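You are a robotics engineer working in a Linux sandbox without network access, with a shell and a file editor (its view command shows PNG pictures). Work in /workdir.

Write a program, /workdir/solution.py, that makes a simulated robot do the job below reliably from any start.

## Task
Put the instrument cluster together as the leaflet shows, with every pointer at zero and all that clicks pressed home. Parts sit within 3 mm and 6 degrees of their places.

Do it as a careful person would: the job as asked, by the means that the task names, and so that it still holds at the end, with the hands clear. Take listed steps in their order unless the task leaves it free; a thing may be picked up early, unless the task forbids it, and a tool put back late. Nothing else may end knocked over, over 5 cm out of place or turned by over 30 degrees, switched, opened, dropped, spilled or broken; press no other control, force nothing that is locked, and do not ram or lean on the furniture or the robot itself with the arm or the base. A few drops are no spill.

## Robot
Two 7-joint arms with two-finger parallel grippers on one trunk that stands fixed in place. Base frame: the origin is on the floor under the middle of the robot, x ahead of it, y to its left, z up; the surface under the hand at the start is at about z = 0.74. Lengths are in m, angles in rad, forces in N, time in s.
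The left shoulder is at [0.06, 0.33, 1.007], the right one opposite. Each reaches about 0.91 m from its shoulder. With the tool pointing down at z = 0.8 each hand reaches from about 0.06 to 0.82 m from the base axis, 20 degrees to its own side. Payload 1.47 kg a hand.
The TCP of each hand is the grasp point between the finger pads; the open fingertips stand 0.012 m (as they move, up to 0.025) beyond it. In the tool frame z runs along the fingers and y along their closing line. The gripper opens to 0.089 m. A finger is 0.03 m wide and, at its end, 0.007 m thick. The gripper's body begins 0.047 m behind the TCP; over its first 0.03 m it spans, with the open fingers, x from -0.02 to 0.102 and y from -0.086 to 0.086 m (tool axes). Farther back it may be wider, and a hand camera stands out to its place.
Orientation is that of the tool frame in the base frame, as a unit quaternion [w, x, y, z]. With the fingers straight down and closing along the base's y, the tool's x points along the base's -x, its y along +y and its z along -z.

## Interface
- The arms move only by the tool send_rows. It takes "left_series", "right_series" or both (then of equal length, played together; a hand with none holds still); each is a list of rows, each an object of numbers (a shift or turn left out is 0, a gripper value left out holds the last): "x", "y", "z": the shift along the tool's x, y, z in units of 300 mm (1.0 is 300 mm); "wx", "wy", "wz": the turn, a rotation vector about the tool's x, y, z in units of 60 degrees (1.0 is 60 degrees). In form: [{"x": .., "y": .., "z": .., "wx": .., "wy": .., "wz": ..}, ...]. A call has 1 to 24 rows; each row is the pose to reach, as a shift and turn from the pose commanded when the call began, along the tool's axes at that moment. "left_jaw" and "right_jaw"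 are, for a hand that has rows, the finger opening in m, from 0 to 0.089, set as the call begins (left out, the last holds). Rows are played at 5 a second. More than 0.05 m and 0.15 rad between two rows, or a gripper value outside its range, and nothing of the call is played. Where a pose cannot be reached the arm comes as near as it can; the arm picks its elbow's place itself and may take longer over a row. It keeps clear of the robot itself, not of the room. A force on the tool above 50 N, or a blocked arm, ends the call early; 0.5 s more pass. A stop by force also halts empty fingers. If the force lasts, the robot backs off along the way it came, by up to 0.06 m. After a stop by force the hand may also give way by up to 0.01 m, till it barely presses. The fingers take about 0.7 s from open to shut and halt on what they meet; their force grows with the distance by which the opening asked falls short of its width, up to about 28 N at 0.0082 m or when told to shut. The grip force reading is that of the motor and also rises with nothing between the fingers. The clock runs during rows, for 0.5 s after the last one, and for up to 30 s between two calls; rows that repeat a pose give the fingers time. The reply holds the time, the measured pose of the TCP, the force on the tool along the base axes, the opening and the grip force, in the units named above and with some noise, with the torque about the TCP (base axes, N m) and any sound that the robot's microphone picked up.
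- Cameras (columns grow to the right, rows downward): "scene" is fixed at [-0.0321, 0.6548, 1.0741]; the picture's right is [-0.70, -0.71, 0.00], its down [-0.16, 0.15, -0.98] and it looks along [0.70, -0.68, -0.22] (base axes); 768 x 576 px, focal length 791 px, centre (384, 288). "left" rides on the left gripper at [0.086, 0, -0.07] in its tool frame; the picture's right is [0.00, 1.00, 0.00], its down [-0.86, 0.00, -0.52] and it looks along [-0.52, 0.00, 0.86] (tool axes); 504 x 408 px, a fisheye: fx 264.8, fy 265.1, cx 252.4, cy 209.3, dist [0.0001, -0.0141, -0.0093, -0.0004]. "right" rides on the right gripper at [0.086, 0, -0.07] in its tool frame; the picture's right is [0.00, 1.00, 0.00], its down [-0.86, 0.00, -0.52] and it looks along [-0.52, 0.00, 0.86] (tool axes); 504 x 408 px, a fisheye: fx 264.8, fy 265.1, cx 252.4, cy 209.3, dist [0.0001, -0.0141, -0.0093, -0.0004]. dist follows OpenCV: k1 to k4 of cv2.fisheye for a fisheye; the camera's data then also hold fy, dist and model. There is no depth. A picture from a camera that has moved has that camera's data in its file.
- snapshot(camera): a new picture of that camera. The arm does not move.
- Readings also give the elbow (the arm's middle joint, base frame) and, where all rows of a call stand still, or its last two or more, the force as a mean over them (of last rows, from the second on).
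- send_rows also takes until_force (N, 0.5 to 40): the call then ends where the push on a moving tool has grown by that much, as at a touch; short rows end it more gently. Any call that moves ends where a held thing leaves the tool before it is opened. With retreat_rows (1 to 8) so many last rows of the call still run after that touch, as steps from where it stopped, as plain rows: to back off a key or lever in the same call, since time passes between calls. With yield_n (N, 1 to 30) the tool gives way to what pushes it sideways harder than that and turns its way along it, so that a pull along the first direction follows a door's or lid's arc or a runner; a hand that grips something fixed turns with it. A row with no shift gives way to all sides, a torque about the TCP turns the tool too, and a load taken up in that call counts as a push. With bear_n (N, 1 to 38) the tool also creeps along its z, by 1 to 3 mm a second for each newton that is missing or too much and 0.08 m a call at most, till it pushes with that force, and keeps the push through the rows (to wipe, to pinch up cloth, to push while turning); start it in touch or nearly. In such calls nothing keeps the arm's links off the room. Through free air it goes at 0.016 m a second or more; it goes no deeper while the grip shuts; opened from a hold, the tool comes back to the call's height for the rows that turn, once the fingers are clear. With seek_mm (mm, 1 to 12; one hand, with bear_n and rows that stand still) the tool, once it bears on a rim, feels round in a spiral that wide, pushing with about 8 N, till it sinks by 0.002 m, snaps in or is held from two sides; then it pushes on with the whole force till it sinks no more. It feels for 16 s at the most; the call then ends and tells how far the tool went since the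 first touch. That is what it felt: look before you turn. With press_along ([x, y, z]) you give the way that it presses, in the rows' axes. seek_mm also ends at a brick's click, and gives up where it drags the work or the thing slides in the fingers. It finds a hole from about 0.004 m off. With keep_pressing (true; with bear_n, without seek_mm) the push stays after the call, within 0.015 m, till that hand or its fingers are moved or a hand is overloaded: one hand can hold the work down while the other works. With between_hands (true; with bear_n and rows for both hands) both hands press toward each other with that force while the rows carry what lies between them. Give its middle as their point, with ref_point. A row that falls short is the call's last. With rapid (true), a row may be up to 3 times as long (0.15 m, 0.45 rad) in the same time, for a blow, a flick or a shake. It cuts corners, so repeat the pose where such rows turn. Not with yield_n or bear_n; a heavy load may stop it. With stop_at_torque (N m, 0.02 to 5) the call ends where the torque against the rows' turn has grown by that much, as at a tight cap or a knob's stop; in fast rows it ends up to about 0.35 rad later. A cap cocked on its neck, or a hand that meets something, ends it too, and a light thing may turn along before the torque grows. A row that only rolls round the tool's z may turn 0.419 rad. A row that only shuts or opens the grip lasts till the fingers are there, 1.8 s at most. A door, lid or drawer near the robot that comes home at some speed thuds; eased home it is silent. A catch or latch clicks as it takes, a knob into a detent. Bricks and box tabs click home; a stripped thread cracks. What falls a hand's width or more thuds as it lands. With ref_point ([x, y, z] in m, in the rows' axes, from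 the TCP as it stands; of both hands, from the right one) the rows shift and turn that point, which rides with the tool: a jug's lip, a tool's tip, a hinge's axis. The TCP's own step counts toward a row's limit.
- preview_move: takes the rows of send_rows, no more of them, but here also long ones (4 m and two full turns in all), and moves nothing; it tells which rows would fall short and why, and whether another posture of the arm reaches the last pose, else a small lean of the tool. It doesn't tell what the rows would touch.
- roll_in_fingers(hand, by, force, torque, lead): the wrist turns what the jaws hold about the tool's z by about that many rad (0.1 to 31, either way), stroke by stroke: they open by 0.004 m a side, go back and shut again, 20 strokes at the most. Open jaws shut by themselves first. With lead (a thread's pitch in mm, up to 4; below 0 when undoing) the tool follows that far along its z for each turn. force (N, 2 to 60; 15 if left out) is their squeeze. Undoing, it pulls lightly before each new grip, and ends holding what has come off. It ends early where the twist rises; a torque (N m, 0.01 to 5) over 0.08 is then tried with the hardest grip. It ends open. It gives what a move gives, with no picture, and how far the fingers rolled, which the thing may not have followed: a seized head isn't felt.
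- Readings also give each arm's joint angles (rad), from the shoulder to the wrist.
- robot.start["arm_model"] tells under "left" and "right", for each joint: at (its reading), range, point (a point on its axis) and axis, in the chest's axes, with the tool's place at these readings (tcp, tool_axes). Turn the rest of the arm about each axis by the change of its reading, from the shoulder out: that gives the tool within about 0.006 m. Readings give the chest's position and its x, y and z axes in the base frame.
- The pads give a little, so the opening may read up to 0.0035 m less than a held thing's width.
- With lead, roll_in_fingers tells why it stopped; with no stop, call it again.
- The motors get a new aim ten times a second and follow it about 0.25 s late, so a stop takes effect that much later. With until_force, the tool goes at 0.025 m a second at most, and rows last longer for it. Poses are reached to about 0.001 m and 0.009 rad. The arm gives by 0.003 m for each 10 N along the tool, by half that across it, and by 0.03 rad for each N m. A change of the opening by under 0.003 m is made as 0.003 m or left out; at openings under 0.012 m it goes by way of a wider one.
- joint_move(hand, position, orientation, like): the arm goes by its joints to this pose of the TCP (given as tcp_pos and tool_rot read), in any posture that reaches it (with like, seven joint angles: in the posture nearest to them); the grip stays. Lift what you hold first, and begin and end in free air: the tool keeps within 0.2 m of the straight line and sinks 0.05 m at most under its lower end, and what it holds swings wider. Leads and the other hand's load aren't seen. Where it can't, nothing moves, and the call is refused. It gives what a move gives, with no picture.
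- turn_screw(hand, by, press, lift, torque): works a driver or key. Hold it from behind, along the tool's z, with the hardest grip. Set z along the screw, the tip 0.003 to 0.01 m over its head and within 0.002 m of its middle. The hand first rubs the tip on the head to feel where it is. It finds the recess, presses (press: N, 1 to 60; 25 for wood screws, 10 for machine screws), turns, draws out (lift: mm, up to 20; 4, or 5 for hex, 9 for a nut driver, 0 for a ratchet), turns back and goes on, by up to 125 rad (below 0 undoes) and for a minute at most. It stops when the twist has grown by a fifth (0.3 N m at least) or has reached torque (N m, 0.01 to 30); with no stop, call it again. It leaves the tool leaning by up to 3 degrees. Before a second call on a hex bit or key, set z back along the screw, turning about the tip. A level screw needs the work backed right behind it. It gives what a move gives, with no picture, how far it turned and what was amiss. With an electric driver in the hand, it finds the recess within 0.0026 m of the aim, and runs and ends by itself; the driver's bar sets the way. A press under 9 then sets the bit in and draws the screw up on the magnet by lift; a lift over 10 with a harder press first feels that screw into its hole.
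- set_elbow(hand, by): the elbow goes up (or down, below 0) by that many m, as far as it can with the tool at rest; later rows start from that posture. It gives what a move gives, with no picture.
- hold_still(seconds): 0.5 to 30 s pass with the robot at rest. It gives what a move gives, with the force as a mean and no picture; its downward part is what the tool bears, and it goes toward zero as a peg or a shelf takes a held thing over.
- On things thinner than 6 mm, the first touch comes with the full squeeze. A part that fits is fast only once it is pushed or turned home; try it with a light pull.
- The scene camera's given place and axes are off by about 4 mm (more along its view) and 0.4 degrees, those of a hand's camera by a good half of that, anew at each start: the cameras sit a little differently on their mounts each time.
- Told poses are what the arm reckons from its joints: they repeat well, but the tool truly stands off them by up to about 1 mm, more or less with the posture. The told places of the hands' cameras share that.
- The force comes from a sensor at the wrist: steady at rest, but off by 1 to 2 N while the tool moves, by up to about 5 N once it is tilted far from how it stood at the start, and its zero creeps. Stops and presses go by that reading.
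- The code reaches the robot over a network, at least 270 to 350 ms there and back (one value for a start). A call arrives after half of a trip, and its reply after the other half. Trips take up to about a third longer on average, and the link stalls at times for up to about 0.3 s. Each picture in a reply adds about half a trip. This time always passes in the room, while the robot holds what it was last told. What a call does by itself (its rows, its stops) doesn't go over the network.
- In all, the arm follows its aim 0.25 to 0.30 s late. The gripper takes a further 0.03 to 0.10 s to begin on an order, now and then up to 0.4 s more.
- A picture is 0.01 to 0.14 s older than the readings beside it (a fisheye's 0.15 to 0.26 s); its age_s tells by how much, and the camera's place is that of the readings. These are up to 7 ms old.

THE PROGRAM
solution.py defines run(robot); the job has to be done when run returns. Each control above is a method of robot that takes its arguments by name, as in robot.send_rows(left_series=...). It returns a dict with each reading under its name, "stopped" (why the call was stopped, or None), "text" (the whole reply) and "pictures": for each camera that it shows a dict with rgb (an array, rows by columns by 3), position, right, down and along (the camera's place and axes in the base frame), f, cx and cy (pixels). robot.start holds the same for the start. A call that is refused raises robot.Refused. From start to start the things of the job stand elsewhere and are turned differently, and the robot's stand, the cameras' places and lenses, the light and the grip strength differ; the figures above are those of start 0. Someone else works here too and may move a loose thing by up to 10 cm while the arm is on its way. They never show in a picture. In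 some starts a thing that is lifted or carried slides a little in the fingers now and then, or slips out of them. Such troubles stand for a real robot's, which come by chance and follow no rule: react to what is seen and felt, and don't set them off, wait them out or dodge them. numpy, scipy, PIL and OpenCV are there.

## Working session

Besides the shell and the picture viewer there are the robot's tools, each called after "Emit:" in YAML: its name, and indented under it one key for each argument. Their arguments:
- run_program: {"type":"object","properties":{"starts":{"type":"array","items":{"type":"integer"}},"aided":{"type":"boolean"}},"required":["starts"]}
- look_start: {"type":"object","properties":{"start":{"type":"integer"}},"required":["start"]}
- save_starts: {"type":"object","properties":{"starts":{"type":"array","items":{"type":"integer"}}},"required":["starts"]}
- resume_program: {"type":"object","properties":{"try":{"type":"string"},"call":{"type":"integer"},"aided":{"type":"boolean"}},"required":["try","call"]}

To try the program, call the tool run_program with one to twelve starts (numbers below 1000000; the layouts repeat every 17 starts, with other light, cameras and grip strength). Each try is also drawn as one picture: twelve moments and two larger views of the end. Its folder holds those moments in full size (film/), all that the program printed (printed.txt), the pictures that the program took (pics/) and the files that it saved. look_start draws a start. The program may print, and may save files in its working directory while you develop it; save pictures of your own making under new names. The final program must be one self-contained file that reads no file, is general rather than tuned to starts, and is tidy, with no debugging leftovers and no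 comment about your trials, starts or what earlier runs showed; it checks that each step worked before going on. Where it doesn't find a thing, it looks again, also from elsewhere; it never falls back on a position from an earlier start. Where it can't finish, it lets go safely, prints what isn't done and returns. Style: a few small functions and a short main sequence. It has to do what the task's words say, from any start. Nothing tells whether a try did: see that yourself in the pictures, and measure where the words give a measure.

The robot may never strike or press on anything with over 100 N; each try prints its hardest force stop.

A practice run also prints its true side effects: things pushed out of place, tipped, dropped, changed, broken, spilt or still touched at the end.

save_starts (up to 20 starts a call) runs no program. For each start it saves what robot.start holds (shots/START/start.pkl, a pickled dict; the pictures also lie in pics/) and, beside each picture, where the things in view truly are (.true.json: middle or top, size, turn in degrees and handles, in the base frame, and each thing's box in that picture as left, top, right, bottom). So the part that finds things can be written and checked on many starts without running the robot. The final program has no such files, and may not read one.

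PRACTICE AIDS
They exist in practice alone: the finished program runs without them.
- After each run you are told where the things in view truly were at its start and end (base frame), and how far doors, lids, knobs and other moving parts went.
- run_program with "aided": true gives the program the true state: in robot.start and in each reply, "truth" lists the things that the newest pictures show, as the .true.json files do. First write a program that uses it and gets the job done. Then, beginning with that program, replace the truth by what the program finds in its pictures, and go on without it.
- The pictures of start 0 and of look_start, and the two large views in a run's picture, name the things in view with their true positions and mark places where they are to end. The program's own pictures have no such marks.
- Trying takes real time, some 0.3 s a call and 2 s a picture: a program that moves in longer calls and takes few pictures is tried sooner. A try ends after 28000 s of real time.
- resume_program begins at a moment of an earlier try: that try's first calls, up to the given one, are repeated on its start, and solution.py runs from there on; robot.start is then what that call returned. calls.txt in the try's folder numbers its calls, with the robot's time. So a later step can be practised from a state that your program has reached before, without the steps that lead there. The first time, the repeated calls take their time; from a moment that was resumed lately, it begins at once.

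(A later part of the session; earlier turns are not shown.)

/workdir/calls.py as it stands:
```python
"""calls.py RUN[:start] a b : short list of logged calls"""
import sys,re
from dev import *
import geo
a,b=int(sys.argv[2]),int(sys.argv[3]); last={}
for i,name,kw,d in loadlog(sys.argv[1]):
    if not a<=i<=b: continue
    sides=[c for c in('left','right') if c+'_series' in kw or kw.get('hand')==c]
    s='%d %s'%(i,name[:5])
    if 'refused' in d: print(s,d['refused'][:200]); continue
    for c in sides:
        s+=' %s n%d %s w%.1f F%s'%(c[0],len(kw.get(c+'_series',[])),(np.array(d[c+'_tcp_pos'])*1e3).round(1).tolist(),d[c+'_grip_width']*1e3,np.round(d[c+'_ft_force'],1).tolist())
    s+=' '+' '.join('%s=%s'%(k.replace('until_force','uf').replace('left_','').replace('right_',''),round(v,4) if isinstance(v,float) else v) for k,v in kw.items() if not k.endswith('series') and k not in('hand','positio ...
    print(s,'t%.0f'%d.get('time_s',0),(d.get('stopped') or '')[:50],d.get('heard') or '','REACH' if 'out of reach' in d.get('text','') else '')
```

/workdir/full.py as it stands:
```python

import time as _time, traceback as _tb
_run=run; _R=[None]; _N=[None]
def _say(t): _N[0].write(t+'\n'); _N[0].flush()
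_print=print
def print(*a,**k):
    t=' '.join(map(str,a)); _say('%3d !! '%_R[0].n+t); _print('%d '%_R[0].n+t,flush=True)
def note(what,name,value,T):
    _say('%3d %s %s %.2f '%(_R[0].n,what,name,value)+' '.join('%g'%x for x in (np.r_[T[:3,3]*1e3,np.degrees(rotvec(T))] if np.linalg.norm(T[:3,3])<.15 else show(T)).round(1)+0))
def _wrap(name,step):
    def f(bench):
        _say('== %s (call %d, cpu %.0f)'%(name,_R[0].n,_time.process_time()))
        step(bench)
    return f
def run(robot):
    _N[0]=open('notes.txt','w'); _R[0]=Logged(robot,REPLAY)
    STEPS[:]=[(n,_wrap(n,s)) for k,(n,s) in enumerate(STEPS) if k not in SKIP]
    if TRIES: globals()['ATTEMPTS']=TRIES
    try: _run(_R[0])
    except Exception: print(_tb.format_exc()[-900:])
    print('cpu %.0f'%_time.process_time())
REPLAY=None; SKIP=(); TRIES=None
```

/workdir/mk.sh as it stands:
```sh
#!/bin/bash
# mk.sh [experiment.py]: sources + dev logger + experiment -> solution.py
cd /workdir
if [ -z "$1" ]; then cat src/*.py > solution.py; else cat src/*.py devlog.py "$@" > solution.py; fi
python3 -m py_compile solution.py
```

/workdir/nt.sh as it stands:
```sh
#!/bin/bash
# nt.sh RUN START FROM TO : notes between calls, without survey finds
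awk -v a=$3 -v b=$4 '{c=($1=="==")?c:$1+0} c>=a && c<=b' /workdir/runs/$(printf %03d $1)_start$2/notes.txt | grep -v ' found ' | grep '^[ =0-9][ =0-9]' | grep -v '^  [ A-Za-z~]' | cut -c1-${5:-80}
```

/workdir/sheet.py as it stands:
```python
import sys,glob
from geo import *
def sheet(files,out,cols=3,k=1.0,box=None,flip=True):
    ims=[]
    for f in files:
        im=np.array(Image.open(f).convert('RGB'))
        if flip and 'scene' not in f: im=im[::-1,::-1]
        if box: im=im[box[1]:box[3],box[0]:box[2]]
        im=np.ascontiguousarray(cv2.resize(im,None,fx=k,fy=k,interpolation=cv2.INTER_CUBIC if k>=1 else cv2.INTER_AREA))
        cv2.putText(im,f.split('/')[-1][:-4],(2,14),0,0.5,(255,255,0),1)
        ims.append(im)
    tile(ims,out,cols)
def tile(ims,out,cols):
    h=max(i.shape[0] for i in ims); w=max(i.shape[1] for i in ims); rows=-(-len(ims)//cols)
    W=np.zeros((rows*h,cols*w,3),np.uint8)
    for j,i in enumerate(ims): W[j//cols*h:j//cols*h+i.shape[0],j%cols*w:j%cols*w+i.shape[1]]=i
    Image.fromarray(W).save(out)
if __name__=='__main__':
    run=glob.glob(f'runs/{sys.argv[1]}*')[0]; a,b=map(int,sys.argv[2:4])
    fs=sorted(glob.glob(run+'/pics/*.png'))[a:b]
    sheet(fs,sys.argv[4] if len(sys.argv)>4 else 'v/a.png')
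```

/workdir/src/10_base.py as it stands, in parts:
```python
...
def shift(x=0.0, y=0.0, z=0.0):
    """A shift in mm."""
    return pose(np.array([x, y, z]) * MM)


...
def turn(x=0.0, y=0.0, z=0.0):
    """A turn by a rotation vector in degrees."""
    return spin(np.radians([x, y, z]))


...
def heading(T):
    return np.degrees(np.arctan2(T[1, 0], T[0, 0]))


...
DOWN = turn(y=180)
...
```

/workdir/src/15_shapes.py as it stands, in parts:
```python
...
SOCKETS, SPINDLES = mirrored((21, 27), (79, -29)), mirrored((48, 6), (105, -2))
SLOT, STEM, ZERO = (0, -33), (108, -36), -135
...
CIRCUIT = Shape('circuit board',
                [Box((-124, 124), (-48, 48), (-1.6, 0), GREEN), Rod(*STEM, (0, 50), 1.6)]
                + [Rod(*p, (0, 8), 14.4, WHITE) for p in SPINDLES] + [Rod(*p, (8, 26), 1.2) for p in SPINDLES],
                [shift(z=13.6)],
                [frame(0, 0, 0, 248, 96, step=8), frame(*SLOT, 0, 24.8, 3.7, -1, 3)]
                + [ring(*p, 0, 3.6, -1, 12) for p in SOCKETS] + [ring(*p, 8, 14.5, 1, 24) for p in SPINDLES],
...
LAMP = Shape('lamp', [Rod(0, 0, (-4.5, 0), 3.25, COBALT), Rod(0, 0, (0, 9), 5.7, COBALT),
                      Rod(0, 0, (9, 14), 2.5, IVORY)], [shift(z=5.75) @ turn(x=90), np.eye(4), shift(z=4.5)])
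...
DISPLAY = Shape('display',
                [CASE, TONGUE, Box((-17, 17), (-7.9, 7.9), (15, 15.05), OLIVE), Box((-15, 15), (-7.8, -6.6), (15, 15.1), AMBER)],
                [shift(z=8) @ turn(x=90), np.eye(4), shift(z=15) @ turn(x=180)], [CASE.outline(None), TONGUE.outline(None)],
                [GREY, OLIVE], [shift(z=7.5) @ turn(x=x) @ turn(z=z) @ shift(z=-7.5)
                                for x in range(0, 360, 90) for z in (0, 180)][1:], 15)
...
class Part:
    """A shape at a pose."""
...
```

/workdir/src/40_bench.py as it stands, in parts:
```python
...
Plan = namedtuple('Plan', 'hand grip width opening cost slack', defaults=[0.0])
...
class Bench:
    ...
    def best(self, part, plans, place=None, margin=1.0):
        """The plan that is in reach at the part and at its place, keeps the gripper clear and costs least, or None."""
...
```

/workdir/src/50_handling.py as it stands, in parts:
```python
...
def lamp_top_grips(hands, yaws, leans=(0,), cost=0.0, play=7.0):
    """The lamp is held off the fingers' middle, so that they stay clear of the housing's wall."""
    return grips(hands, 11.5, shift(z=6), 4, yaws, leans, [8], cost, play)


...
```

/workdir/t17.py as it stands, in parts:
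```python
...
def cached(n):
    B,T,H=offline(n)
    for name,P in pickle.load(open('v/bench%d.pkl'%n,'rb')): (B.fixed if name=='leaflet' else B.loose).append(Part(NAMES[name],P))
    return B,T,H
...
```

```bash
cd /workdir && cat > t73.py <<'E'
from t17 import *
import dev
for n in range(17):
    B,T,H=cached(n); H=B.fixed[0].pose; C=H@shift(0,-1,-20.5); B.loose=[]; B.fixed+=[Part(CIRCUIT,C),Part(DISPLAY,C@shift(*SLOT))]
    got=[]; dev.note=lambda w,name,m,P: got.append((m,P)); s='%d %s:'%(n,(H[:2,3]*1e3).round())
    for k,so in enumerate(SOCKETS):
        part=Part(LAMP,C@shift(*so,2))
        for hand in B.hands[::-1]:
            g=lamp_top_grips([hand],[90])[0].grip
            p=B.best(part,[Plan(hand,turn(z=y)@g,0,12,0) for y in range(0,360,10)])
            s+=' %s%.1f/%d'%(hand.side[0],got[-1][0],heading(got[-1][1]@DOWN))
        s+=' |'
        B.fixed.append(Part(LAMP,C@shift(*so)))
    print(s,flush=True)
E
OMP_NUM_THREADS=1 python3 t73.py
```

```text
0 [503. -80.]: r1.4/-140 l1.4/-140 | r1.4/139 l1.4/139 | r1.3/-30 l4.6/-80 | r3.0/59 l1.3/29 |
1 [503.  19.]: r1.4/-140 l1.4/-140 | r1.3/139 l1.3/139 | r1.3/-30 l3.5/-70 | r4.0/69 l1.3/29 |
2 [553. -30.]: r1.4/-140 l1.4/-140 | r1.4/139 l1.4/139 | r1.3/-30 l3.8/-70 | r3.1/69 l1.3/29 |
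3 [453.  20.]: r1.4/-140 l1.4/-140 | r1.4/139 l1.4/139 | r1.3/-30 l4.0/-70 | r4.2/79 l1.3/29 |
4 [553.  20.]: r1.4/-139 l1.4/-139 | r1.4/140 l1.4/140 | r1.3/-29 l3.2/-69 | r3.6/70 l1.3/30 |
5 [453.  20.]: r1.4/-140 l1.4/-140 | r1.4/139 l1.4/139 | r1.3/-30 l4.0/-70 | r4.2/79 l1.3/29 |
6 [403. -80.]: r1.4/-139 l1.4/-139 | r1.4/140 l1.4/140 | r1.3/-29 l3.8/-9 | r3.4/70 l1.3/30 |
7 [454. -80.]: r1.4/-140 l1.4/-140 | r1.4/139 l1.4/139 | r1.3/-30 l4.4/-10 | r3.1/69 l1.3/29 |
8 [453. -30.]: r1.4/-139 l1.4/-139 | r1.4/140 l1.4/140 | r1.3/-29 l4.5/-79 | r3.8/70 l1.3/30 |
9 [504. -80.]: r1.4/-140 l1.4/-140 | r1.4/139 l1.4/139 | r1.3/-30 l4.6/-80 | r3.0/59 l1.3/29 |
10 [553.  70.]: r1.4/-139 l1.4/-139 | r1.4/140 l1.4/140 | r1.3/-29 l2.8/-59 | r4.2/70 l1.3/30 |
11 [503.  20.]: r1.4/-140 l1.4/-140 | r1.4/139 l1.4/139 | r1.3/-30 l3.5/-70 | r4.0/69 l1.3/29 |
12 [454.  20.]: r1.4/-140 l1.4/-140 | r1.4/139 l1.4/139 | r1.3/-30 l3.9/-70 | r4.2/79 l1.3/29 |
13 [504. -30.]: r1.4/-140 l1.4/-140 | r1.4/139 l1.4/139 | r1.3/-30 l4.2/-70 | r3.3/69 l1.3/29 |
14 [603. -30.]: r1.4/-140 l1.4/-140 | r1.4/139 l1.4/139 | r1.3/-30 l3.4/-70 | r3.1/59 l1.3/29 |
15 [504.  69.]: r1.4/-140 l1.4/-140 | r1.4/139 l1.4/139 | r1.3/-30 l3.1/-60 | r4.4/79 l1.3/29 |
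16 [453. -30.]: r1.4/-139 l1.4/-139 | r1.4/140 l1.4/140 | r1.3/-29 l4.5/-79 | r3.8/70 l1.3/30 |
```

```bash
cd /workdir && echo "TRIES=3" > x.py && ./mk.sh full.py x.py
```

```text
(no output)
```

Emit:
run_program:
  starts: [59,44,69,46,49,53,39,57,47,33,51,54]
  aided: true

```text
start 59: the program ran to its end; ended at 1368 s after 760 calls; force stops 0; side effects: none; picture: runs/031_start59/film.png
truly, at the start (base frame, m): cluster circuit board middle [0.603, -0.03, 0.786], turned -90.0 degrees; dial plate middle [0.626, 0.279, 0.759], turned 77.0 degrees; blue dial lamp middle [0.391, 0.218, 0.754], turned 70.0 degrees; blue dial lamp middle [0.378, 0.084, 0.754], turned 21.0 degrees; blue dial lamp middle [0.566, 0.116, 0.754], turned -78.0 degrees; blue dial lamp middle [0.481, 0.293, 0.755], turned 151.0 degrees; mileage display middle [0.37, 0.354, 0.756], turned 145.0 degrees; long orange pointer middle [0.444, 0.179, 0.759], turned -90.0 degrees; long orange pointer middle [0.444, 0.287, 0.759], turned -90.0 degrees; short orange pointer middle [0.45, 0.227, 0.759], turned -90.0 degrees; short orange pointer middle [0.45, 0.335, 0.759], turned -90.0 degrees; black cluster hood middle [0.385, -0.37, 0.759], turned 85.0 degrees; clear cluster lens middle [0.607, -0.379, 0.763], turned -95.0 degrees; red trip button middle [0.364, 0.265, 0.754], turned -31.0 degrees; cluster housing middle [0.453, -0.03, 0.763], turned -90.0 degrees; wide blue kit board middle [0.515, 0.108, 0.75], turned -90.0 degrees
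truly, at the end (base frame, m): cluster circuit board middle [0.453, -0.029, 0.782], turned -90.0 degrees; dial plate middle [0.453, -0.029, 0.773], turned -90.0 degrees; mileage display middle [0.42, -0.03, 0.763], turned -90.0 degrees; long orange pointer middle [0.45, -0.069, 0.783], turned -89.0 degrees; long orange pointer middle [0.45, 0.027, 0.783], turned -89.0 degrees; short orange pointer middle [0.448, 0.078, 0.783], turned -88.0 degrees; short orange pointer middle [0.448, -0.132, 0.783], turned -88.0 degrees; black cluster hood middle [0.453, -0.029, 0.784], turned 90.0 degrees; clear cluster lens middle [0.453, -0.029, 0.792], turned -90.0 degrees; red trip button middle [0.417, -0.138, 0.807], turned -69.0 degrees; small blue kit board middle [0.527, -0.372, 0.753], turned -95.0 degrees; return label middle [0.7, 0.71, 0.815], turned -90.0 degrees; label feeder middle [0.726, 0.71, 0.777], turned -90.0 degrees
334 lamp: the lamp slipped
760 The cluster is put together.
760 cpu 147

start 44: the program ran to its end; ended at 1292 s after 715 calls; force stops 0; side effects: none; picture: runs/031_start44/film.png
truly, at the start (base frame, m): cluster circuit board middle [0.703, 0.07, 0.786], turned -90.0 degrees; dial plate middle [0.764, 0.42, 0.759], turned -173.0 degrees; blue dial lamp middle [0.795, 0.326, 0.746], turned 28.0 degrees; blue dial lamp middle [0.792, 0.243, 0.746], turned -12.0 degrees; blue dial lamp middle [0.794, 0.187, 0.746], turned 93.0 degrees; blue dial lamp middle [0.634, 0.28, 0.754], turned -75.0 degrees; mileage display middle [0.605, 0.45, 0.76], turned -90.0 degrees; long orange pointer middle [0.544, 0.279, 0.759], turned -90.0 degrees; long orange pointer middle [0.544, 0.387, 0.759], turned -90.0 degrees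; short orange pointer middle [0.55, 0.327, 0.759], turned -90.0 degrees; short orange pointer middle [0.55, 0.435, 0.759], turned -90.0 degrees; black cluster hood middle [0.528, -0.28, 0.759], turned 107.0 degrees; clear cluster lens middle [0.71, -0.246, 0.763], turned -86.0 degrees; red trip button middle [0.451, 0.365, 0.746], turned 125.0 degrees; wide blue kit board middle [0.615, 0.208, 0.75], turned -90.0 degrees; cluster housing middle [0.553, 0.07, 0.763], turned -90.0 degrees
truly, at the end (base frame, m): cluster circuit board middle [0.553, 0.069, 0.782], turned -90.0 degrees; dial plate middle [0.554, 0.069, 0.773], turned -90.0 degrees; mileage display middle [0.52, 0.069, 0.763], turned -90.0 degrees; long orange pointer middle [0.551, 0.03, 0.783], turned -89.0 degrees; long orange pointer middle [0.551, 0.126, 0.783], turned -89.0 degrees; short orange pointer middle [0.549, -0.033, 0.783], turned -91.0 degrees; black cluster hood middle [0.553, 0.07, 0.784], turned 90.0 degrees; clear cluster lens middle [0.553, 0.07, 0.792], turned -90.0 degrees; red trip button middle [0.517, -0.039, 0.807], turned 35.0 degrees; small blue kit board middle [0.63, -0.251, 0.753], turned -86.0 degrees; wide blue kit board middle [0.615, 0.208, 0.75], turned -90.0 degrees
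715 The cluster is put together.
715 cpu 118

start 69: the program ran to its end; ended at 1258 s after 723 calls; force stops 0; side effects: none; picture: runs/031_start69/film.png
truly, at the start (base frame, m): cluster circuit board middle [0.653, 0.02, 0.786], turned -90.0 degrees; dial plate middle [0.727, 0.319, 0.759], turned 1.0 degrees; blue dial lamp middle [0.553, 0.2, 0.754], turned 11.0 degrees; blue dial lamp middle [0.528, 0.296, 0.754], turned -91.0 degrees; blue dial lamp middle [0.446, 0.245, 0.754], turned -42.0 degrees; blue dial lamp middle [0.413, 0.266, 0.754], turned -146.0 degrees; mileage display middle [0.601, 0.409, 0.756], turned -105.0 degrees; long orange pointer middle [0.494, 0.229, 0.759], turned -90.0 degrees; long orange pointer middle [0.494, 0.337, 0.759], turned -90.0 degrees; short orange pointer middle [0.5, 0.277, 0.759], turned -90.0 degrees; short orange pointer middle [0.5, 0.385, 0.759], turned -90.0 degrees; black cluster hood middle [0.504, -0.302, 0.759], turned -97.0 degrees; clear cluster lens middle [0.651, -0.32, 0.763], turned -97.0 degrees; red trip button middle [0.404, 0.079, 0.746], turned 120.0 degrees; cluster housing middle [0.503, 0.02, 0.763], turned -90.0 degrees; small blue kit board middle [0.572, -0.311, 0.753], turned -97.0 degrees
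truly, at the end (base frame, m): cluster circuit board middle [0.503, 0.019, 0.782], turned -90.0 degrees; dial plate middle [0.503, 0.02, 0.773], turned -90.0 degrees; mileage display middle [0.47, 0.019, 0.763], turned -90.0 degrees; long orange pointer middle [0.5, -0.02, 0.783], turned -90.0 degrees; long orange pointer middle [0.501, 0.076, 0.783], turned -90.0 degrees; short orange pointer middle [0.498, -0.083, 0.783], turned -90.0 degrees; short orange pointer middle [0.499, 0.127, 0.783], turned -90.0 degrees; black cluster hood middle [0.503, 0.02, 0.784], turned -90.0 degrees; clear cluster lens middle [0.503, 0.02, 0.792], turned -90.0 degrees; red trip button middle [0.467, -0.088, 0.807], turned 50.0 degrees; small blue kit board middle [0.572, -0.311, 0.753], turned -97.0 degrees; wide blue kit board middle [0.565, 0.158, 0.75], turned -90.0 degrees
723 The cluster is put together.
723 cpu 124

start 46: the program ran to its end; ended at 1203 s after 685 calls; force stops 0; side effects: none; picture: runs/031_start46/film.png
truly, at the start (base frame, m): cluster circuit board middle [0.603, 0.02, 0.786], turned -90.0 degrees; dial plate middle [0.603, 0.305, 0.763], turned -90.0 degrees; blue dial lamp middle [0.399, 0.229, 0.754], turned 170.0 degrees; blue dial lamp middle [0.493, 0.178, 0.754], turned 36.0 degrees; blue dial lamp middle [0.362, 0.182, 0.754], turned -9.0 degrees; blue dial lamp middle [0.365, 0.309, 0.754], turned -60.0 degrees; mileage display middle [0.586, 0.451, 0.749], turned 179.0 degrees; long orange pointer middle [0.444, 0.229, 0.759], turned -90.0 degrees; long orange pointer middle [0.444, 0.337, 0.759], turned -90.0 degrees; short orange pointer middle [0.45, 0.277, 0.759], turned -90.0 degrees; short orange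 pointer middle [0.45, 0.385, 0.759], turned -90.0 degrees; black cluster hood middle [0.403, -0.36, 0.759], turned -80.0 degrees; clear cluster lens middle [0.597, -0.296, 0.763], turned -92.0 degrees; red trip button middle [0.683, 0.354, 0.746], turned 142.0 degrees; cluster housing middle [0.453, 0.02, 0.763], turned -90.0 degrees; small blue kit board middle [0.517, -0.293, 0.753], turned -92.0 degrees
truly, at the end (base frame, m): cluster circuit board middle [0.453, 0.02, 0.782], turned -90.0 degrees; dial plate middle [0.453, 0.02, 0.773], turned -90.0 degrees; mileage display middle [0.42, 0.02, 0.763], turned -90.0 degrees; long orange pointer middle [0.45, -0.019, 0.783], turned -87.0 degrees; long orange pointer middle [0.451, 0.077, 0.783], turned -90.0 degrees; short orange pointer middle [0.449, -0.082, 0.783], turned -89.0 degrees; short orange pointer middle [0.448, 0.128, 0.783], turned -88.0 degrees; black cluster hood middle [0.453, 0.02, 0.784], turned -90.0 degrees; clear cluster lens middle [0.453, 0.02, 0.792], turned -90.0 degrees; red trip button middle [0.418, -0.088, 0.807], turned 52.0 degrees; small blue kit board middle [0.517, -0.293, 0.753], turned -92.0 degrees; wide blue kit board middle [0.515, 0.158, 0.75], turned -90.0 degrees
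685 The cluster is put together.
685 cpu 119

start 49: the program ran to its end; ended at 1285 s after 747 calls; force stops 0; side effects: none; picture: runs/031_start49/film.png
truly, at the start (base frame, m): cluster circuit board middle [0.653, 0.07, 0.786], turned -90.0 degrees; dial plate middle [0.728, 0.427, 0.759], turned 176.0 degrees; blue dial lamp middle [0.401, 0.365, 0.746], turned -70.0 degrees; blue dial lamp middle [0.431, 0.353, 0.754], turned 24.0 degrees; blue dial lamp middle [0.549, 0.237, 0.754], turned -17.0 degrees; blue dial lamp middle [0.588, 0.233, 0.754], turned 39.0 degrees; mileage display middle [0.424, 0.444, 0.756], turned 145.0 degrees; long orange pointer middle [0.494, 0.279, 0.759], turned -90.0 degrees; long orange pointer middle [0.494, 0.387, 0.759], turned -90.0 degrees; short orange pointer middle [0.5, 0.327, 0.759], turned -90.0 degrees; short orange pointer middle [0.5, 0.435, 0.759], turned -90.0 degrees; black cluster hood middle [0.494, -0.295, 0.759], turned -93.0 degrees; clear cluster lens middle [0.671, -0.25, 0.763], turned -88.0 degrees; red trip button middle [0.456, 0.24, 0.754], turned 8.0 degrees; cluster housing middle [0.503, 0.07, 0.763], turned -90.0 degrees; small blue kit board middle [0.591, -0.253, 0.753], turned -88.0 degrees
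truly, at the end (base frame, m): cluster circuit board middle [0.502, 0.07, 0.782], turned -90.0 degrees; dial plate middle [0.502, 0.07, 0.773], turned -90.0 degrees; mileage display middle [0.469, 0.07, 0.763], turned -90.0 degrees; long orange pointer middle [0.5, 0.031, 0.783], turned -89.0 degrees; long orange pointer middle [0.5, 0.127, 0.783], turned -89.0 degrees; short orange pointer middle [0.498, 0.178, 0.783], turned -88.0 degrees; short orange pointer middle [0.498, -0.032, 0.783], turned -90.0 degrees; black cluster hood middle [0.503, 0.07, 0.784], turned -90.0 degrees; clear cluster lens middle [0.503, 0.07, 0.792], turned -90.0 degrees; red trip button middle [0.466, -0.038, 0.807], turned -83.0 degrees; small blue kit board middle [0.591, -0.253, 0.753], turned -88.0 degrees; wide blue kit board middle [0.565, 0.208, 0.75], turned -90.0 degrees
747 The cluster is put together.
747 cpu 135

start 53: the program ran to its end; ended at 1245 s after 696 calls; force stops 0; side effects: none; picture: runs/031_start53/film.png
truly, at the start (base frame, m): cluster circuit board middle [0.703, -0.03, 0.786], turned -90.0 degrees; dial plate middle [0.749, 0.304, 0.759], turned 15.0 degrees; blue dial lamp middle [0.581, 0.306, 0.754], turned -21.0 degrees; blue dial lamp middle [0.481, 0.053, 0.754], turned -37.0 degrees; blue dial lamp middle [0.484, 0.154, 0.754], turned -111.0 degrees; blue dial lamp middle [0.427, 0.248, 0.746], turned -124.0 degrees; mileage display middle [0.505, 0.379, 0.756], turned -51.0 degrees; long orange pointer middle [0.544, 0.179, 0.759], turned -90.0 degrees; long orange pointer middle [0.544, 0.287, 0.759], turned -90.0 degrees; short orange pointer middle [0.55, 0.227, 0.759], turned -90.0 degrees; short orange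 pointer middle [0.55, 0.335, 0.759], turned -90.0 degrees; black cluster hood middle [0.545, -0.377, 0.759], turned -80.0 degrees; clear cluster lens middle [0.691, -0.351, 0.763], turned -80.0 degrees; red trip button middle [0.627, 0.141, 0.754], turned 156.0 degrees; cluster housing middle [0.553, -0.03, 0.763], turned -90.0 degrees; wide blue kit board middle [0.615, 0.108, 0.75], turned -90.0 degrees
truly, at the end (base frame, m): cluster circuit board middle [0.552, -0.03, 0.782], turned -90.0 degrees; dial plate middle [0.552, -0.029, 0.773], turned -90.0 degrees; mileage display middle [0.519, -0.029, 0.763], turned -90.0 degrees; long orange pointer middle [0.55, -0.069, 0.783], turned -90.0 degrees; long orange pointer middle [0.55, 0.027, 0.783], turned -91.0 degrees; short orange pointer middle [0.547, -0.132, 0.783], turned -91.0 degrees; short orange pointer middle [0.548, 0.078, 0.783], turned -89.0 degrees; black cluster hood middle [0.553, -0.03, 0.784], turned -90.0 degrees; clear cluster lens middle [0.553, -0.03, 0.792], turned -90.0 degrees; red trip button middle [0.516, -0.137, 0.807], turned 66.0 degrees; small blue kit board middle [0.612, -0.365, 0.753], turned -80.0 degrees
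696 The cluster is put together.
696 cpu 130

start 39: the program ran to its end; ended at 1184 s after 684 calls; force stops 0; side effects: none; picture: runs/031_start39/film.png
truly, at the start (base frame, m): cluster circuit board middle [0.603, 0.02, 0.786], turned -90.0 degrees; dial plate middle [0.603, 0.305, 0.763], turned -90.0 degrees; blue dial lamp middle [0.73, 0.283, 0.746], turned 30.0 degrees; blue dial lamp middle [0.474, 0.171, 0.754], turned -160.0 degrees; blue dial lamp middle [0.698, 0.108, 0.746], turned -13.0 degrees; blue dial lamp middle [0.682, 0.237, 0.746], turned 9.0 degrees; mileage display middle [0.424, 0.42, 0.756], turned -160.0 degrees; long orange pointer middle [0.444, 0.229, 0.759], turned -90.0 degrees; long orange pointer middle [0.444, 0.337, 0.759], turned -90.0 degrees; short orange pointer middle [0.45, 0.277, 0.759], turned -90.0 degrees; short orange pointer middle [0.45, 0.385, 0.759], turned -90.0 degrees; black cluster hood middle [0.416, -0.316, 0.759], turned -87.0 degrees; clear cluster lens middle [0.618, -0.308, 0.763], turned -89.0 degrees; red trip button middle [0.385, 0.286, 0.754], turned 159.0 degrees; cluster housing middle [0.453, 0.02, 0.763], turned -90.0 degrees; small blue kit board middle [0.538, -0.309, 0.753], turned -89.0 degrees
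truly, at the end (base frame, m): cluster circuit board middle [0.453, 0.02, 0.782], turned -90.0 degrees; dial plate middle [0.453, 0.02, 0.773], turned -90.0 degrees; mileage display middle [0.42, 0.02, 0.763], turned -91.0 degrees; long orange pointer middle [0.451, -0.02, 0.783], turned -89.0 degrees; long orange pointer middle [0.451, 0.076, 0.783], turned -90.0 degrees; short orange pointer middle [0.449, -0.083, 0.783], turned -89.0 degrees; short orange pointer middle [0.448, 0.127, 0.783], turned -88.0 degrees; black cluster hood middle [0.453, 0.02, 0.784], turned -90.0 degrees; clear cluster lens middle [0.453, 0.02, 0.792], turned -90.0 degrees; red trip button middle [0.417, -0.088, 0.807], turned 109.0 degrees; small blue kit board middle [0.538, -0.309, 0.753], turned -89.0 degrees; wide blue kit board middle [0.515, 0.158, 0.75], turned -90.0 degrees; return label middle [0.7, 0.76, 0.815], turned -90.0 degrees
684 The cluster is put together.
684 cpu 123

start 57: the program ran to its end; ended at 1184 s after 694 calls; force stops 0; side effects: none; picture: runs/031_start57/film.png
truly, at the start (base frame, m): cluster circuit board middle [0.553, -0.08, 0.786], turned -90.0 degrees; dial plate middle [0.606, 0.267, 0.759], turned 42.0 degrees; blue dial lamp middle [0.648, -0.036, 0.746], turned 150.0 degrees; blue dial lamp middle [0.351, 0.262, 0.754], turned 19.0 degrees; blue dial lamp middle [0.315, 0.168, 0.754], turned -71.0 degrees; blue dial lamp middle [0.633, 0.082, 0.746], turned 62.0 degrees; mileage display middle [0.397, 0.317, 0.756], turned -164.0 degrees; long orange pointer middle [0.394, 0.129, 0.759], turned -90.0 degrees; long orange pointer middle [0.394, 0.237, 0.759], turned -90.0 degrees; short orange pointer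 middle [0.4, 0.177, 0.759], turned -90.0 degrees; short orange pointer middle [0.4, 0.285, 0.759], turned -90.0 degrees; black cluster hood middle [0.334, -0.46, 0.758], turned 87.0 degrees; clear cluster lens middle [0.545, -0.385, 0.763], turned -90.0 degrees; red trip button middle [0.34, 0.083, 0.754], turned 104.0 degrees; cluster housing middle [0.403, -0.08, 0.763], turned -90.0 degrees; small blue kit board middle [0.465, -0.385, 0.753], turned -90.0 degrees
truly, at the end (base frame, m): cluster circuit board middle [0.404, -0.079, 0.782], turned -90.0 degrees; dial plate middle [0.404, -0.079, 0.773], turned -90.0 degrees; mileage display middle [0.371, -0.079, 0.763], turned -90.0 degrees; long orange pointer middle [0.401, -0.118, 0.783], turned -90.0 degrees; long orange pointer middle [0.401, -0.022, 0.783], turned -90.0 degrees; short orange pointer middle [0.399, 0.029, 0.783], turned -90.0 degrees; short orange pointer middle [0.399, -0.181, 0.783], turned -92.0 degrees; black cluster hood middle [0.403, -0.08, 0.784], turned 90.0 degrees; clear cluster lens middle [0.403, -0.08, 0.792], turned -90.0 degrees; red trip button middle [0.368, -0.187, 0.807], turned 14.0 degrees; small blue kit board middle [0.465, -0.385, 0.753], turned -90.0 degrees
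694 The cluster is put together.
694 cpu 135

start 47: the program ran to its end; ended at 1303 s after 718 calls; force stops 0; side effects: none; picture: runs/031_start47/film.png
truly, at the start (base frame, m): cluster circuit board middle [0.653, -0.03, 0.786], turned -90.0 degrees; dial plate middle [0.72, 0.317, 0.759], turned 44.0 degrees; blue dial lamp middle [0.742, 0.026, 0.746], turned -3.0 degrees; blue dial lamp middle [0.432, 0.255, 0.754], turned 32.0 degrees; blue dial lamp middle [0.412, 0.134, 0.754], turned -73.0 degrees; blue dial lamp middle [0.472, 0.333, 0.754], turned 17.0 degrees; mileage display middle [0.421, 0.39, 0.756], turned -92.0 degrees; long orange pointer middle [0.494, 0.179, 0.759], turned -90.0 degrees; long orange pointer middle [0.494, 0.287, 0.759], turned -90.0 degrees; short orange pointer middle [0.5, 0.227, 0.759], turned -90.0 degrees; short orange pointer middle [0.5, 0.335, 0.759], turned -90.0 degrees; black cluster hood middle [0.489, -0.448, 0.759], turned 78.0 degrees; clear cluster lens middle [0.649, -0.358, 0.763], turned -93.0 degrees; red trip button middle [0.444, 0.124, 0.754], turned -170.0 degrees; cluster housing middle [0.503, -0.03, 0.763], turned -90.0 degrees; wide blue kit board middle [0.565, 0.108, 0.75], turned -90.0 degrees
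truly, at the end (base frame, m): cluster circuit board middle [0.504, -0.03, 0.782], turned -90.0 degrees; dial plate middle [0.503, -0.03, 0.773], turned -90.0 degrees; mileage display middle [0.471, -0.03, 0.763], turned -89.0 degrees; long orange pointer middle [0.501, -0.069, 0.783], turned -90.0 degrees; long orange pointer middle [0.501, 0.027, 0.783], turned -90.0 degrees; short orange pointer middle [0.499, -0.132, 0.783], turned -91.0 degrees; short orange pointer middle [0.499, 0.078, 0.783], turned -90.0 degrees; black cluster hood middle [0.503, -0.03, 0.784], turned 90.0 degrees; clear cluster lens middle [0.503, -0.03, 0.792], turned -90.0 degrees; red trip button middle [0.468, -0.138, 0.807], turned 100.0 degrees; small blue kit board middle [0.569, -0.354, 0.753], turned -93.0 degrees; return label middle [0.75, 0.71, 0.815], turned -90.0 degrees
718 The cluster is put together.
718 cpu 123

start 33: the program ran to its end; ended at 1647 s after 843 calls; force stops 0; side effects: none; picture: runs/031_start33/film.png
truly, at the start (base frame, m): cluster circuit board middle [0.603, -0.03, 0.786], turned -90.0 degrees; dial plate middle [0.639, 0.34, 0.759], turned -174.0 degrees; blue dial lamp middle [0.404, 0.333, 0.754], turned 139.0 degrees; blue dial lamp middle [0.361, 0.148, 0.754], turned 90.0 degrees; blue dial lamp middle [0.392, 0.212, 0.754], turned -167.0 degrees; blue dial lamp middle [0.688, 0.175, 0.746], turned -50.0 degrees; mileage display middle [0.484, 0.381, 0.756], turned -123.0 degrees; long orange pointer middle [0.444, 0.179, 0.759], turned -90.0 degrees; long orange pointer middle [0.444, 0.287, 0.759], turned -90.0 degrees; short orange pointer middle [0.45, 0.227, 0.759], turned -90.0 degrees; short orange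 pointer middle [0.45, 0.335, 0.759], turned -90.0 degrees; black cluster hood middle [0.446, -0.439, 0.759], turned 108.0 degrees; clear cluster lens middle [0.623, -0.366, 0.763], turned -90.0 degrees; red trip button middle [0.365, 0.26, 0.754], turned 55.0 degrees; wide blue kit board middle [0.515, 0.108, 0.75], turned -90.0 degrees; cluster housing middle [0.453, -0.03, 0.763], turned -90.0 degrees
truly, at the end (base frame, m): cluster circuit board middle [0.453, -0.03, 0.782], turned -90.0 degrees; dial plate middle [0.726, 0.334, 0.755], turned 90.0 degrees; blue dial lamp middle [0.424, 0.049, 0.763], turned -16.0 degrees; blue dial lamp middle [0.35, 0.147, 0.75], turned 169.0 degrees; blue dial lamp middle [0.48, -0.009, 0.763], turned -154.0 degrees; blue dial lamp middle [0.48, -0.051, 0.763], turned 64.0 degrees; mileage display middle [0.42, -0.03, 0.763], turned -89.0 degrees; long orange pointer middle [0.444, 0.179, 0.759], turned -90.0 degrees; long orange pointer middle [0.444, 0.287, 0.759], turned -90.0 degrees; short orange pointer middle [0.45, 0.227, 0.759], turned -90.0 degrees; short orange pointer middle [0.45, 0.335, 0.759], turned -90.0 degrees; black cluster hood middle [0.446, -0.439, 0.759], turned 108.0 degrees; clear cluster lens middle [0.623, -0.366, 0.763], turned -90.0 degrees; red trip button middle [0.365, 0.26, 0.754], turned 55.0 degrees; small blue kit board middle [0.543, -0.366, 0.753], turned -90.0 degrees; return label middle [0.7, 0.71, 0.815], turned -90.0 degrees
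227 lamp: the lamp is no longer there
533 lamp: no lamp is to be seen
687 lamp: no lamp is to be seen
841 lamp: no lamp is to be seen
843 Not done: lamp, dial plate, pointer, pointer, pointer, pointer, hood, lens, catches of the lens, button
843 cpu 679

start 51: the program ran to its end; ended at 863 s after 441 calls; force stops 0; side effects: none; picture: runs/031_start51/film.png
truly, at the start (base frame, m): cluster circuit board middle [0.653, -0.08, 0.786], turned -90.0 degrees; dial plate middle [0.653, 0.205, 0.763], turned -90.0 degrees; blue dial lamp middle [0.532, 0.091, 0.754], turned -98.0 degrees; blue dial lamp middle [0.728, 0.155, 0.746], turned -29.0 degrees; blue dial lamp middle [0.73, 0.202, 0.746], turned -60.0 degrees; blue dial lamp middle [0.734, 0.271, 0.746], turned -10.0 degrees; mileage display middle [0.534, 0.339, 0.756], turned 18.0 degrees; long orange pointer middle [0.494, 0.129, 0.759], turned -90.0 degrees; long orange pointer middle [0.494, 0.237, 0.759], turned -90.0 degrees; short orange pointer middle [0.5, 0.177, 0.759], turned -90.0 degrees; short orange pointer middle [0.5, 0.285, 0.759], turned -90.0 degrees; black cluster hood middle [0.487, -0.408, 0.759], turned -96.0 degrees; clear cluster lens middle [0.634, -0.424, 0.763], turned -96.0 degrees; red trip button middle [0.42, -0.009, 0.754], turned -32.0 degrees; cluster housing middle [0.503, -0.08, 0.763], turned -90.0 degrees; wide blue kit board middle [0.565, 0.058, 0.75], turned -90.0 degrees
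truly, at the end (base frame, m): cluster circuit board middle [0.502, -0.079, 0.782], turned -90.0 degrees; dial plate middle [0.816, 0.222, 0.755], turned 90.0 degrees; blue dial lamp middle [0.529, -0.1, 0.763], turned 129.0 degrees; blue dial lamp middle [0.728, 0.155, 0.746], turned -29.0 degrees; blue dial lamp middle [0.529, -0.058, 0.763], turned -159.0 degrees; blue dial lamp middle [0.734, 0.271, 0.746], turned -10.0 degrees; mileage display middle [0.469, -0.079, 0.763], turned -90.0 degrees; long orange pointer middle [0.494, 0.129, 0.759], turned -90.0 degrees; long orange pointer middle [0.494, 0.237, 0.759], turned -90.0 degrees; short orange pointer middle [0.5, 0.177, 0.759], turned -90.0 degrees; short orange pointer middle [0.5, 0.285, 0.759], turned -90.0 degrees; black cluster hood middle [0.487, -0.408, 0.759], turned -96.0 degrees; clear cluster lens middle [0.634, -0.424, 0.763], turned -96.0 degrees; red trip button middle [0.42, -0.009, 0.754], turned -32.0 degrees; small blue kit board middle [0.554, -0.415, 0.753], turned -96.0 degrees
182 lamp: the lamp slipped
359 lamp: the lamp cannot be reached
399 lamp: the lamp cannot be reached
437 lamp: the lamp cannot be reached
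441 Not done: lamp, lamp, dial plate, pointer, pointer, pointer, pointer, hood, lens, catches of the lens, button
441 cpu 245

start 54: the program ran to its end; ended at 1420 s after 808 calls; force stops 0; side effects: none; picture: runs/031_start54/film.png
truly, at the start (base frame, m): cluster circuit board middle [0.603, 0.02, 0.786], turned -90.0 degrees; dial plate middle [0.603, 0.305, 0.763], turned -90.0 degrees; blue dial lamp middle [0.486, 0.197, 0.754], turned -3.0 degrees; blue dial lamp middle [0.706, 0.236, 0.746], turned -56.0 degrees; blue dial lamp middle [0.534, 0.293, 0.754], turned -40.0 degrees; blue dial lamp middle [0.53, 0.054, 0.754], turned 32.0 degrees; mileage display middle [0.416, 0.402, 0.756], turned -61.0 degrees; long orange pointer middle [0.444, 0.229, 0.759], turned -90.0 degrees; long orange pointer middle [0.444, 0.337, 0.759], turned -90.0 degrees; short orange pointer middle [0.45, 0.277, 0.759], turned -90.0 degrees; short orange pointer middle [0.45, 0.385, 0.759], turned -90.0 degrees; black cluster hood middle [0.447, -0.323, 0.759], turned -86.0 degrees; clear cluster lens middle [0.594, -0.313, 0.763], turned -86.0 degrees; red trip button middle [0.68, 0.147, 0.746], turned -93.0 degrees; cluster housing middle [0.453, 0.02, 0.763], turned -90.0 degrees; wide blue kit board middle [0.515, 0.158, 0.75], turned -90.0 degrees
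truly, at the end (base frame, m): cluster circuit board middle [0.453, 0.02, 0.782], turned -90.0 degrees; dial plate middle [0.453, 0.02, 0.773], turned -90.0 degrees; mileage display middle [0.42, 0.02, 0.763], turned -91.0 degrees; long orange pointer middle [0.451, -0.019, 0.783], turned -90.0 degrees; long orange pointer middle [0.45, 0.077, 0.783], turned -90.0 degrees; short orange pointer middle [0.449, -0.082, 0.783], turned -89.0 degrees; short orange pointer middle [0.448, 0.128, 0.783], turned -87.0 degrees; black cluster hood middle [0.453, 0.021, 0.784], turned -90.0 degrees; clear cluster lens middle [0.453, 0.021, 0.792], turned -90.0 degrees; red trip button middle [0.417, -0.088, 0.807], turned 155.0 degrees; small blue kit board middle [0.514, -0.318, 0.753], turned -86.0 degrees; wide blue kit board middle [0.515, 0.158, 0.75], turned -90.0 degrees
808 The cluster is put together.
808 cpu 131
```

```bash
cd /workdir; ./nt.sh 31 33 195 260; grep -n "found lamp" runs/031_start33/notes.txt | cut -c1-70; echo; ./nt.sh 31 51 150 441
```

```text
197 touch lamp 1.04 471.8 -8.5 788.3 40.4 180
200 over  1.50 -0.1 0.2 1.5 0 0 -0.4
202 pressed lamp 1.00 0.4 -0.6 0.1 -0.2 -0.4 0.1
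== lamp (call 204, cpu 102)
204 plan left 5.95 383.4 149.5 775.5 -179.2 180
204 plan left 5.95 383.4 149.5 775.5 -179.2 180
213 inspect lamp 0.76 365 149.1 753.2 -87.1 90
213 plan left 6.05 382.2 150 775 -177.1 180
215 still lamp 0.72 -0.1 0 -0.2 0 -0.3 0
222 snag lamp 10.00 3.4 0.3 0.3 0 0 0
227 inspect lamp 0.29 360.3 150.7 749 -89 90
227 !! lamp: the lamp is no longer there
== lamp (call 231, cpu 107)
259 plan left 60.86 693.7 181.6 767.2 -139.4 180
259 plan left 60.86 693.7 181.6 767.2 -139.4 180
16: 48 found lamp 0.68 391.8 207.9 753.4 -163.9 90
17: 48 found lamp 0.67 366.1 149.3 753.8 -89.2 90
18: 48 found lamp 0.65 682.2 172.4 745.8 128.6 90
19: 48 found lamp 0.64 405.6 337.3 753.5 -41.4 90
87:259 found lamp 0.67 682.7 172.2 745.6 130.6 90
88:259 found lamp 0.65 405.9 336.8 753.4 -44 90
100:271 found lamp 0.66 699.5 255.3 745.5 136.5 90

150 inspect dial plate 0.84 652.8 204.8 766.3 -90 0.1
150 plan left 9.92 682.9 204.7 796.4 0 170
154 still dial plate 0.82 -0.2 -0.2 0.1 0 0 -0.1
171 inspect lamp 0.79 732 198 745.2 -148.7 90
171 plan left 70.87 738.9 201.7 767.1 -0.3 180
173 still lamp 0.64 0.1 0 -0.5 0 -0.8 0
178 plan left 2.98 444 91.5 774.8 0 180
182 !! lamp: the lamp slipped
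== lamp (call 191, cpu 98)
219 plan left 2.98 444.2 91.4 775.1 0 179.9
219 plan left 2.98 444.2 91.4 775.1 0 179.9
225 inspect lamp 0.36 461.2 92.7 758.5 67.6 89.9
225 plan left 56.95 464.8 89.5 774.9 79.3 180
229 still lamp 0.69 0.2 0 0 0 0.8 0
234 plan left 2.98 424 131.5 774.8 0 180
240 plan left 2.98 423.8 131.9 779.4 -0.2 179.9
246 inspect lamp 0.60 440.7 132.2 760.4 90 90.1
246 plan left 2.98 423.5 132.2 782.1 0 179.9
248 still lamp 0.58 1.8 0 1.7 0 1 0
255 snag lamp 8.10 0.9 0 -0.1 0 0 0
260 inspect lamp 0.82 441.8 133.7 753.9 92.2 90.1
260 plan left 3.44 424.6 132.8 775.2 2.8 179.9
262 still lamp 0.74 0.3 0 0.1 0 -1 0
271 rows left 0.00 427.1 133.4 874.6 1.8 179.6
279 hand-over lamp 0.75 1.4 0 -0.5 0 0 0
288 plan right 1.45 523.8 -65.1 786.5 39.9 180
291 in hand lamp 0.61 -0.3 -0.2 -0.2 0 0 0
291 remeasure circuit board 0.95 0.3 -1.3 0.3 0 0 -0.2
294 touch lamp 0.44 519.4 -60.9 788.6 39.9 180
297 over  1.50 0.1 0.5 1.5 0 0 0.1
299 pressed lamp 1.00 0 0.1 -0.2 -0.6 -0.5 0
== lamp (call 301, cpu 144)
301 plan left 6.38 554.2 87.8 774.6 172 180
301 plan left 6.38 554.2 87.8 774.6 172 180
310 inspect lamp 0.75 536.4 90.4 752.7 -96.8 90
310 plan left 6.24 553.6 88.3 774.9 173.1 180
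312 still lamp 0.69 -0.1 0 -0.6 0 -0.1 0
328 hand-over lamp 0.74 1.1 0.3 -1.4 0 0 0
337 plan right 1.35 522.3 -97.1 787.8 -40.3 180
340 in hand lamp 0.48 -0.4 0.2 -0.5 0 0 0
340 remeasure circuit board 0.98 -0.1 0.2 0.1 0 0 0.1
343 touch lamp 1.38 519.4 -100.8 788.5 -40.2 180
346 over  1.30 -0.5 0 1.3 0 0 0
348 pressed lamp 1.00 -0.4 0 0 0 -0.1 -0.1
== lamp (call 350, cpu 146)
350 plan left 70.73 737.7 155.1 766.8 -0.3 180
350 plan left 70.73 737.7 155.1 766.8 -0.3 180
359 inspect lamp 0.78 729.8 158.8 745.3 -28.8 90
359 plan None inf 738.1 174 767.1 -118.7 180
359 !! lamp: the lamp cannot be reached
== lamp (call 363, cpu 149)
393 plan left 73.18 737.3 155 766.6 -0.3 180
393 plan left 73.18 737.3 155 766.6 -0.3 180
399 inspect lamp 0.78 729.6 158.6 744.1 -29.4 90
399 plan None inf 738.2 173.7 766.9 -119.2 180
399 !! lamp: the lamp cannot be reached
== lamp (call 403, cpu 196)
431 plan left 72.30 737.5 155.2 766.7 -0.3 180
431 plan left 72.30 737.5 155.2 766.7 -0.3 180
437 inspect lamp 0.80 729.3 158.7 743.7 -28.5 90
437 plan None inf 738.7 173.3 767 -121.6 180
437 !! lamp: the lamp cannot be reached
441 !! Not done: lamp, lamp, dial plate, pointer, pointer, pointer, pointer, hoo
441 !! cpu 245
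```

```bash
cd /workdir && cat t62.py t68.py t51.py; ./nt.sh 31 59 310 345; python3 calls.py 31:59 325 336 | cut -c1-150;  python3 calls.py 31:51 172 184 | cut -c1-150
```

```text
from dev import *
ims=[]
for a in sys.argv[1:]:
    word,run,calls=a.split('/')
    V,hands=live(run)
    for c in map(int,calls.split(',')):
        c=max(k for k in V if k<=c); v=V[c]
        T=[t for t in v.truth if word in t['name'] and 'centre' in t]
        if not T: print(c,'none'); continue
        t=T[0]; print(c,{k:t[k] for k in t if k not in('name','box','size')})
        im=patchview(v,Shape('x',[Box((-.2,.2),(-.2,.2),(-.2,.2),GREY)]),pose(t['centre']),size=32,px=320)
        ims.append(label(im,'%s %d'%(run,c)))
sheet_of(ims,min(6,len(ims)))
"zoom on a base point: RUN:START/x,y,z/calls"
from dev import *
ims=[]
for a in sys.argv[1:]:
    run,p,calls=a.split('/'); V,hands=live(run); p=np.array(list(map(float,p.split(','))))
    for c in map(int,calls.split(',')):
        v=V[c]; im=patchview(v,Shape('x',[Box((-.2,.2),(-.2,.2),(-.2,.2),GREY)]),pose(p[:3]*MM),size=p[3] if len(p)>3 else 30,px=380)
        print(c,[(t['name'][:12],t['centre'],t['yaw'],t['tilt']) for t in v.truth if 'centre' in t and 'yaw' in t and np.linalg.norm(t['centre']-p[:3]*MM)<.025])
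        ims.append(label(im,'%s %d'%(run,c)))
sheet_of(ims,min(5,len(ims)))
from dev import *
def pics(run,calls,crop=None):
    V,hands=live(run)
    return [label(cv2.resize(np.clip(255*(V[c].rgb/255)**.8,0,255).astype(np.uint8)[::-1,::-1],None,fx=1.3,fy=1.3,interpolation=cv2.INTER_CUBIC),'%s %d'%(run,c)) for c in calls]
if __name__=='__main__':
    ims=[]
    for a in sys.argv[1:]:
        r,c=a.split('/'); ims+=pics(r,list(map(int,c.split(','))))
    sheet_of(ims,min(3,len(ims)))
316 inspect lamp 0.82 475.5 295.3 754.8 55.2 90
316 plan right 76.00 478.2 292.8 779.4 -9.9 155
325 inspect lamp 0.76 475.9 294.7 755.1 57.8 90
325 plan right 80.29 474.1 293.5 779.4 -9.9 145
327 still lamp 0.84 0.2 0 -0.3 0 -0.2 0
332 plan None inf 434.6 148.8 775 -45 180
332 plan None inf 450.2 155.2 775 -90 180
332 plan None inf 450.2 111.1 775 90 180
332 plan None inf 589.6 133.8 775 -45 180
332 plan left 2.98 589.6 102.6 775 45 180
334 !! lamp: the lamp slipped
== lamp (call 338, cpu 100)
325 snaps camera=right t0   
326 send_ r n6 [458.3, 295.9, 802.6] w20.8 F[-0.2, 0.6, -0.2] jaw=0.0211 t603   
327 snaps camera=right t0   
328 send_ r n5 [464.5, 295.9, 793.9] w20.8 F[0.4, 0.5, -0.3] uf=4 t605   
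329 send_ r n3 [465.5, 295.0, 790.6] w20.8 F[0.0, -0.2, -0.3] uf=4 t607   
330 send_ r n9 [474.6, 293.6, 779.9] w20.8 F[0.0, 0.4, 0.2] uf=4 t610   
331 send_ r n2 [474.5, 293.6, 779.6] w14.4 F[0.1, 0.4, 0.0] jaw=0.0 t611   
332 send_ r n3 [473.9, 293.7, 799.0] w14.4 F[-0.1, 0.2, -0.4]  t613   
333 send_ r n2 [474.5, 293.5, 874.9] w14.4 F[0.0, 0.3, 0.0]  t615   
334 joint r n0 [521.0, 228.3, 854.4] w0.0 F[0.1, -0.1, 0.5]  t618 stopped (right hand): the held thing left the tool  
335 send_ l n2 [393.5, 499.6, 944.7] w59.6 F[0.5, -0.3, 0.2]  t619   
336 send_ r n2 [522.6, 227.3, 875.1] w0.0 F[0.1, 0.5, 0.0]  t621   
172 send_ l n7 [738.6, 201.6, 794.7] w25.2 F[-0.2, 0.0, -0.3] jaw=0.0256 t329   
173 snaps camera=left t0   
174 send_ l n5 [739.3, 201.1, 784.4] w25.2 F[-0.2, 0.0, -0.1] uf=4 t331   
175 send_ l n3 [739.0, 201.0, 780.9] w25.2 F[-0.1, 0.0, -0.2] uf=4 t333   
176 send_ l n8 [739.4, 201.0, 766.8] w25.2 F[-0.1, 0.0, -0.2] uf=4 t335   
177 send_ l n2 [739.5, 200.9, 767.2] w18.7 F[-0.3, 0.0, 0.1] jaw=0.0 t337   
178 send_ l n3 [739.2, 200.9, 786.8] w18.7 F[-0.2, -0.2, -0.5]  t338   
179 send_ l n3 [739.2, 201.0, 874.7] w18.7 F[-0.3, 0.0, -0.1]  t341   
180 joint l n0 [460.4, 83.5, 874.4] w18.7 F[0.0, -0.1, -0.3]  t344   
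181 send_ l n4 [460.4, 83.5, 815.3] w18.7 F[-0.2, 0.1, -0.2]  t346   
182 send_ l n19 [461.2, 83.3, 775.3] w14.0 F[-0.1, 0.3, 0.2] uf=2 t351 stopped in row 16 (left hand): the force on the to  
183 send_ l n4 [461.9, 83.5, 875.1] w14.0 F[0.1, -0.1, -0.3]  t352   
184 send_ r n2 [393.4, -499.4, 944.6] w38.7 F[-0.1, -0.1, 0.1]  t354   
```

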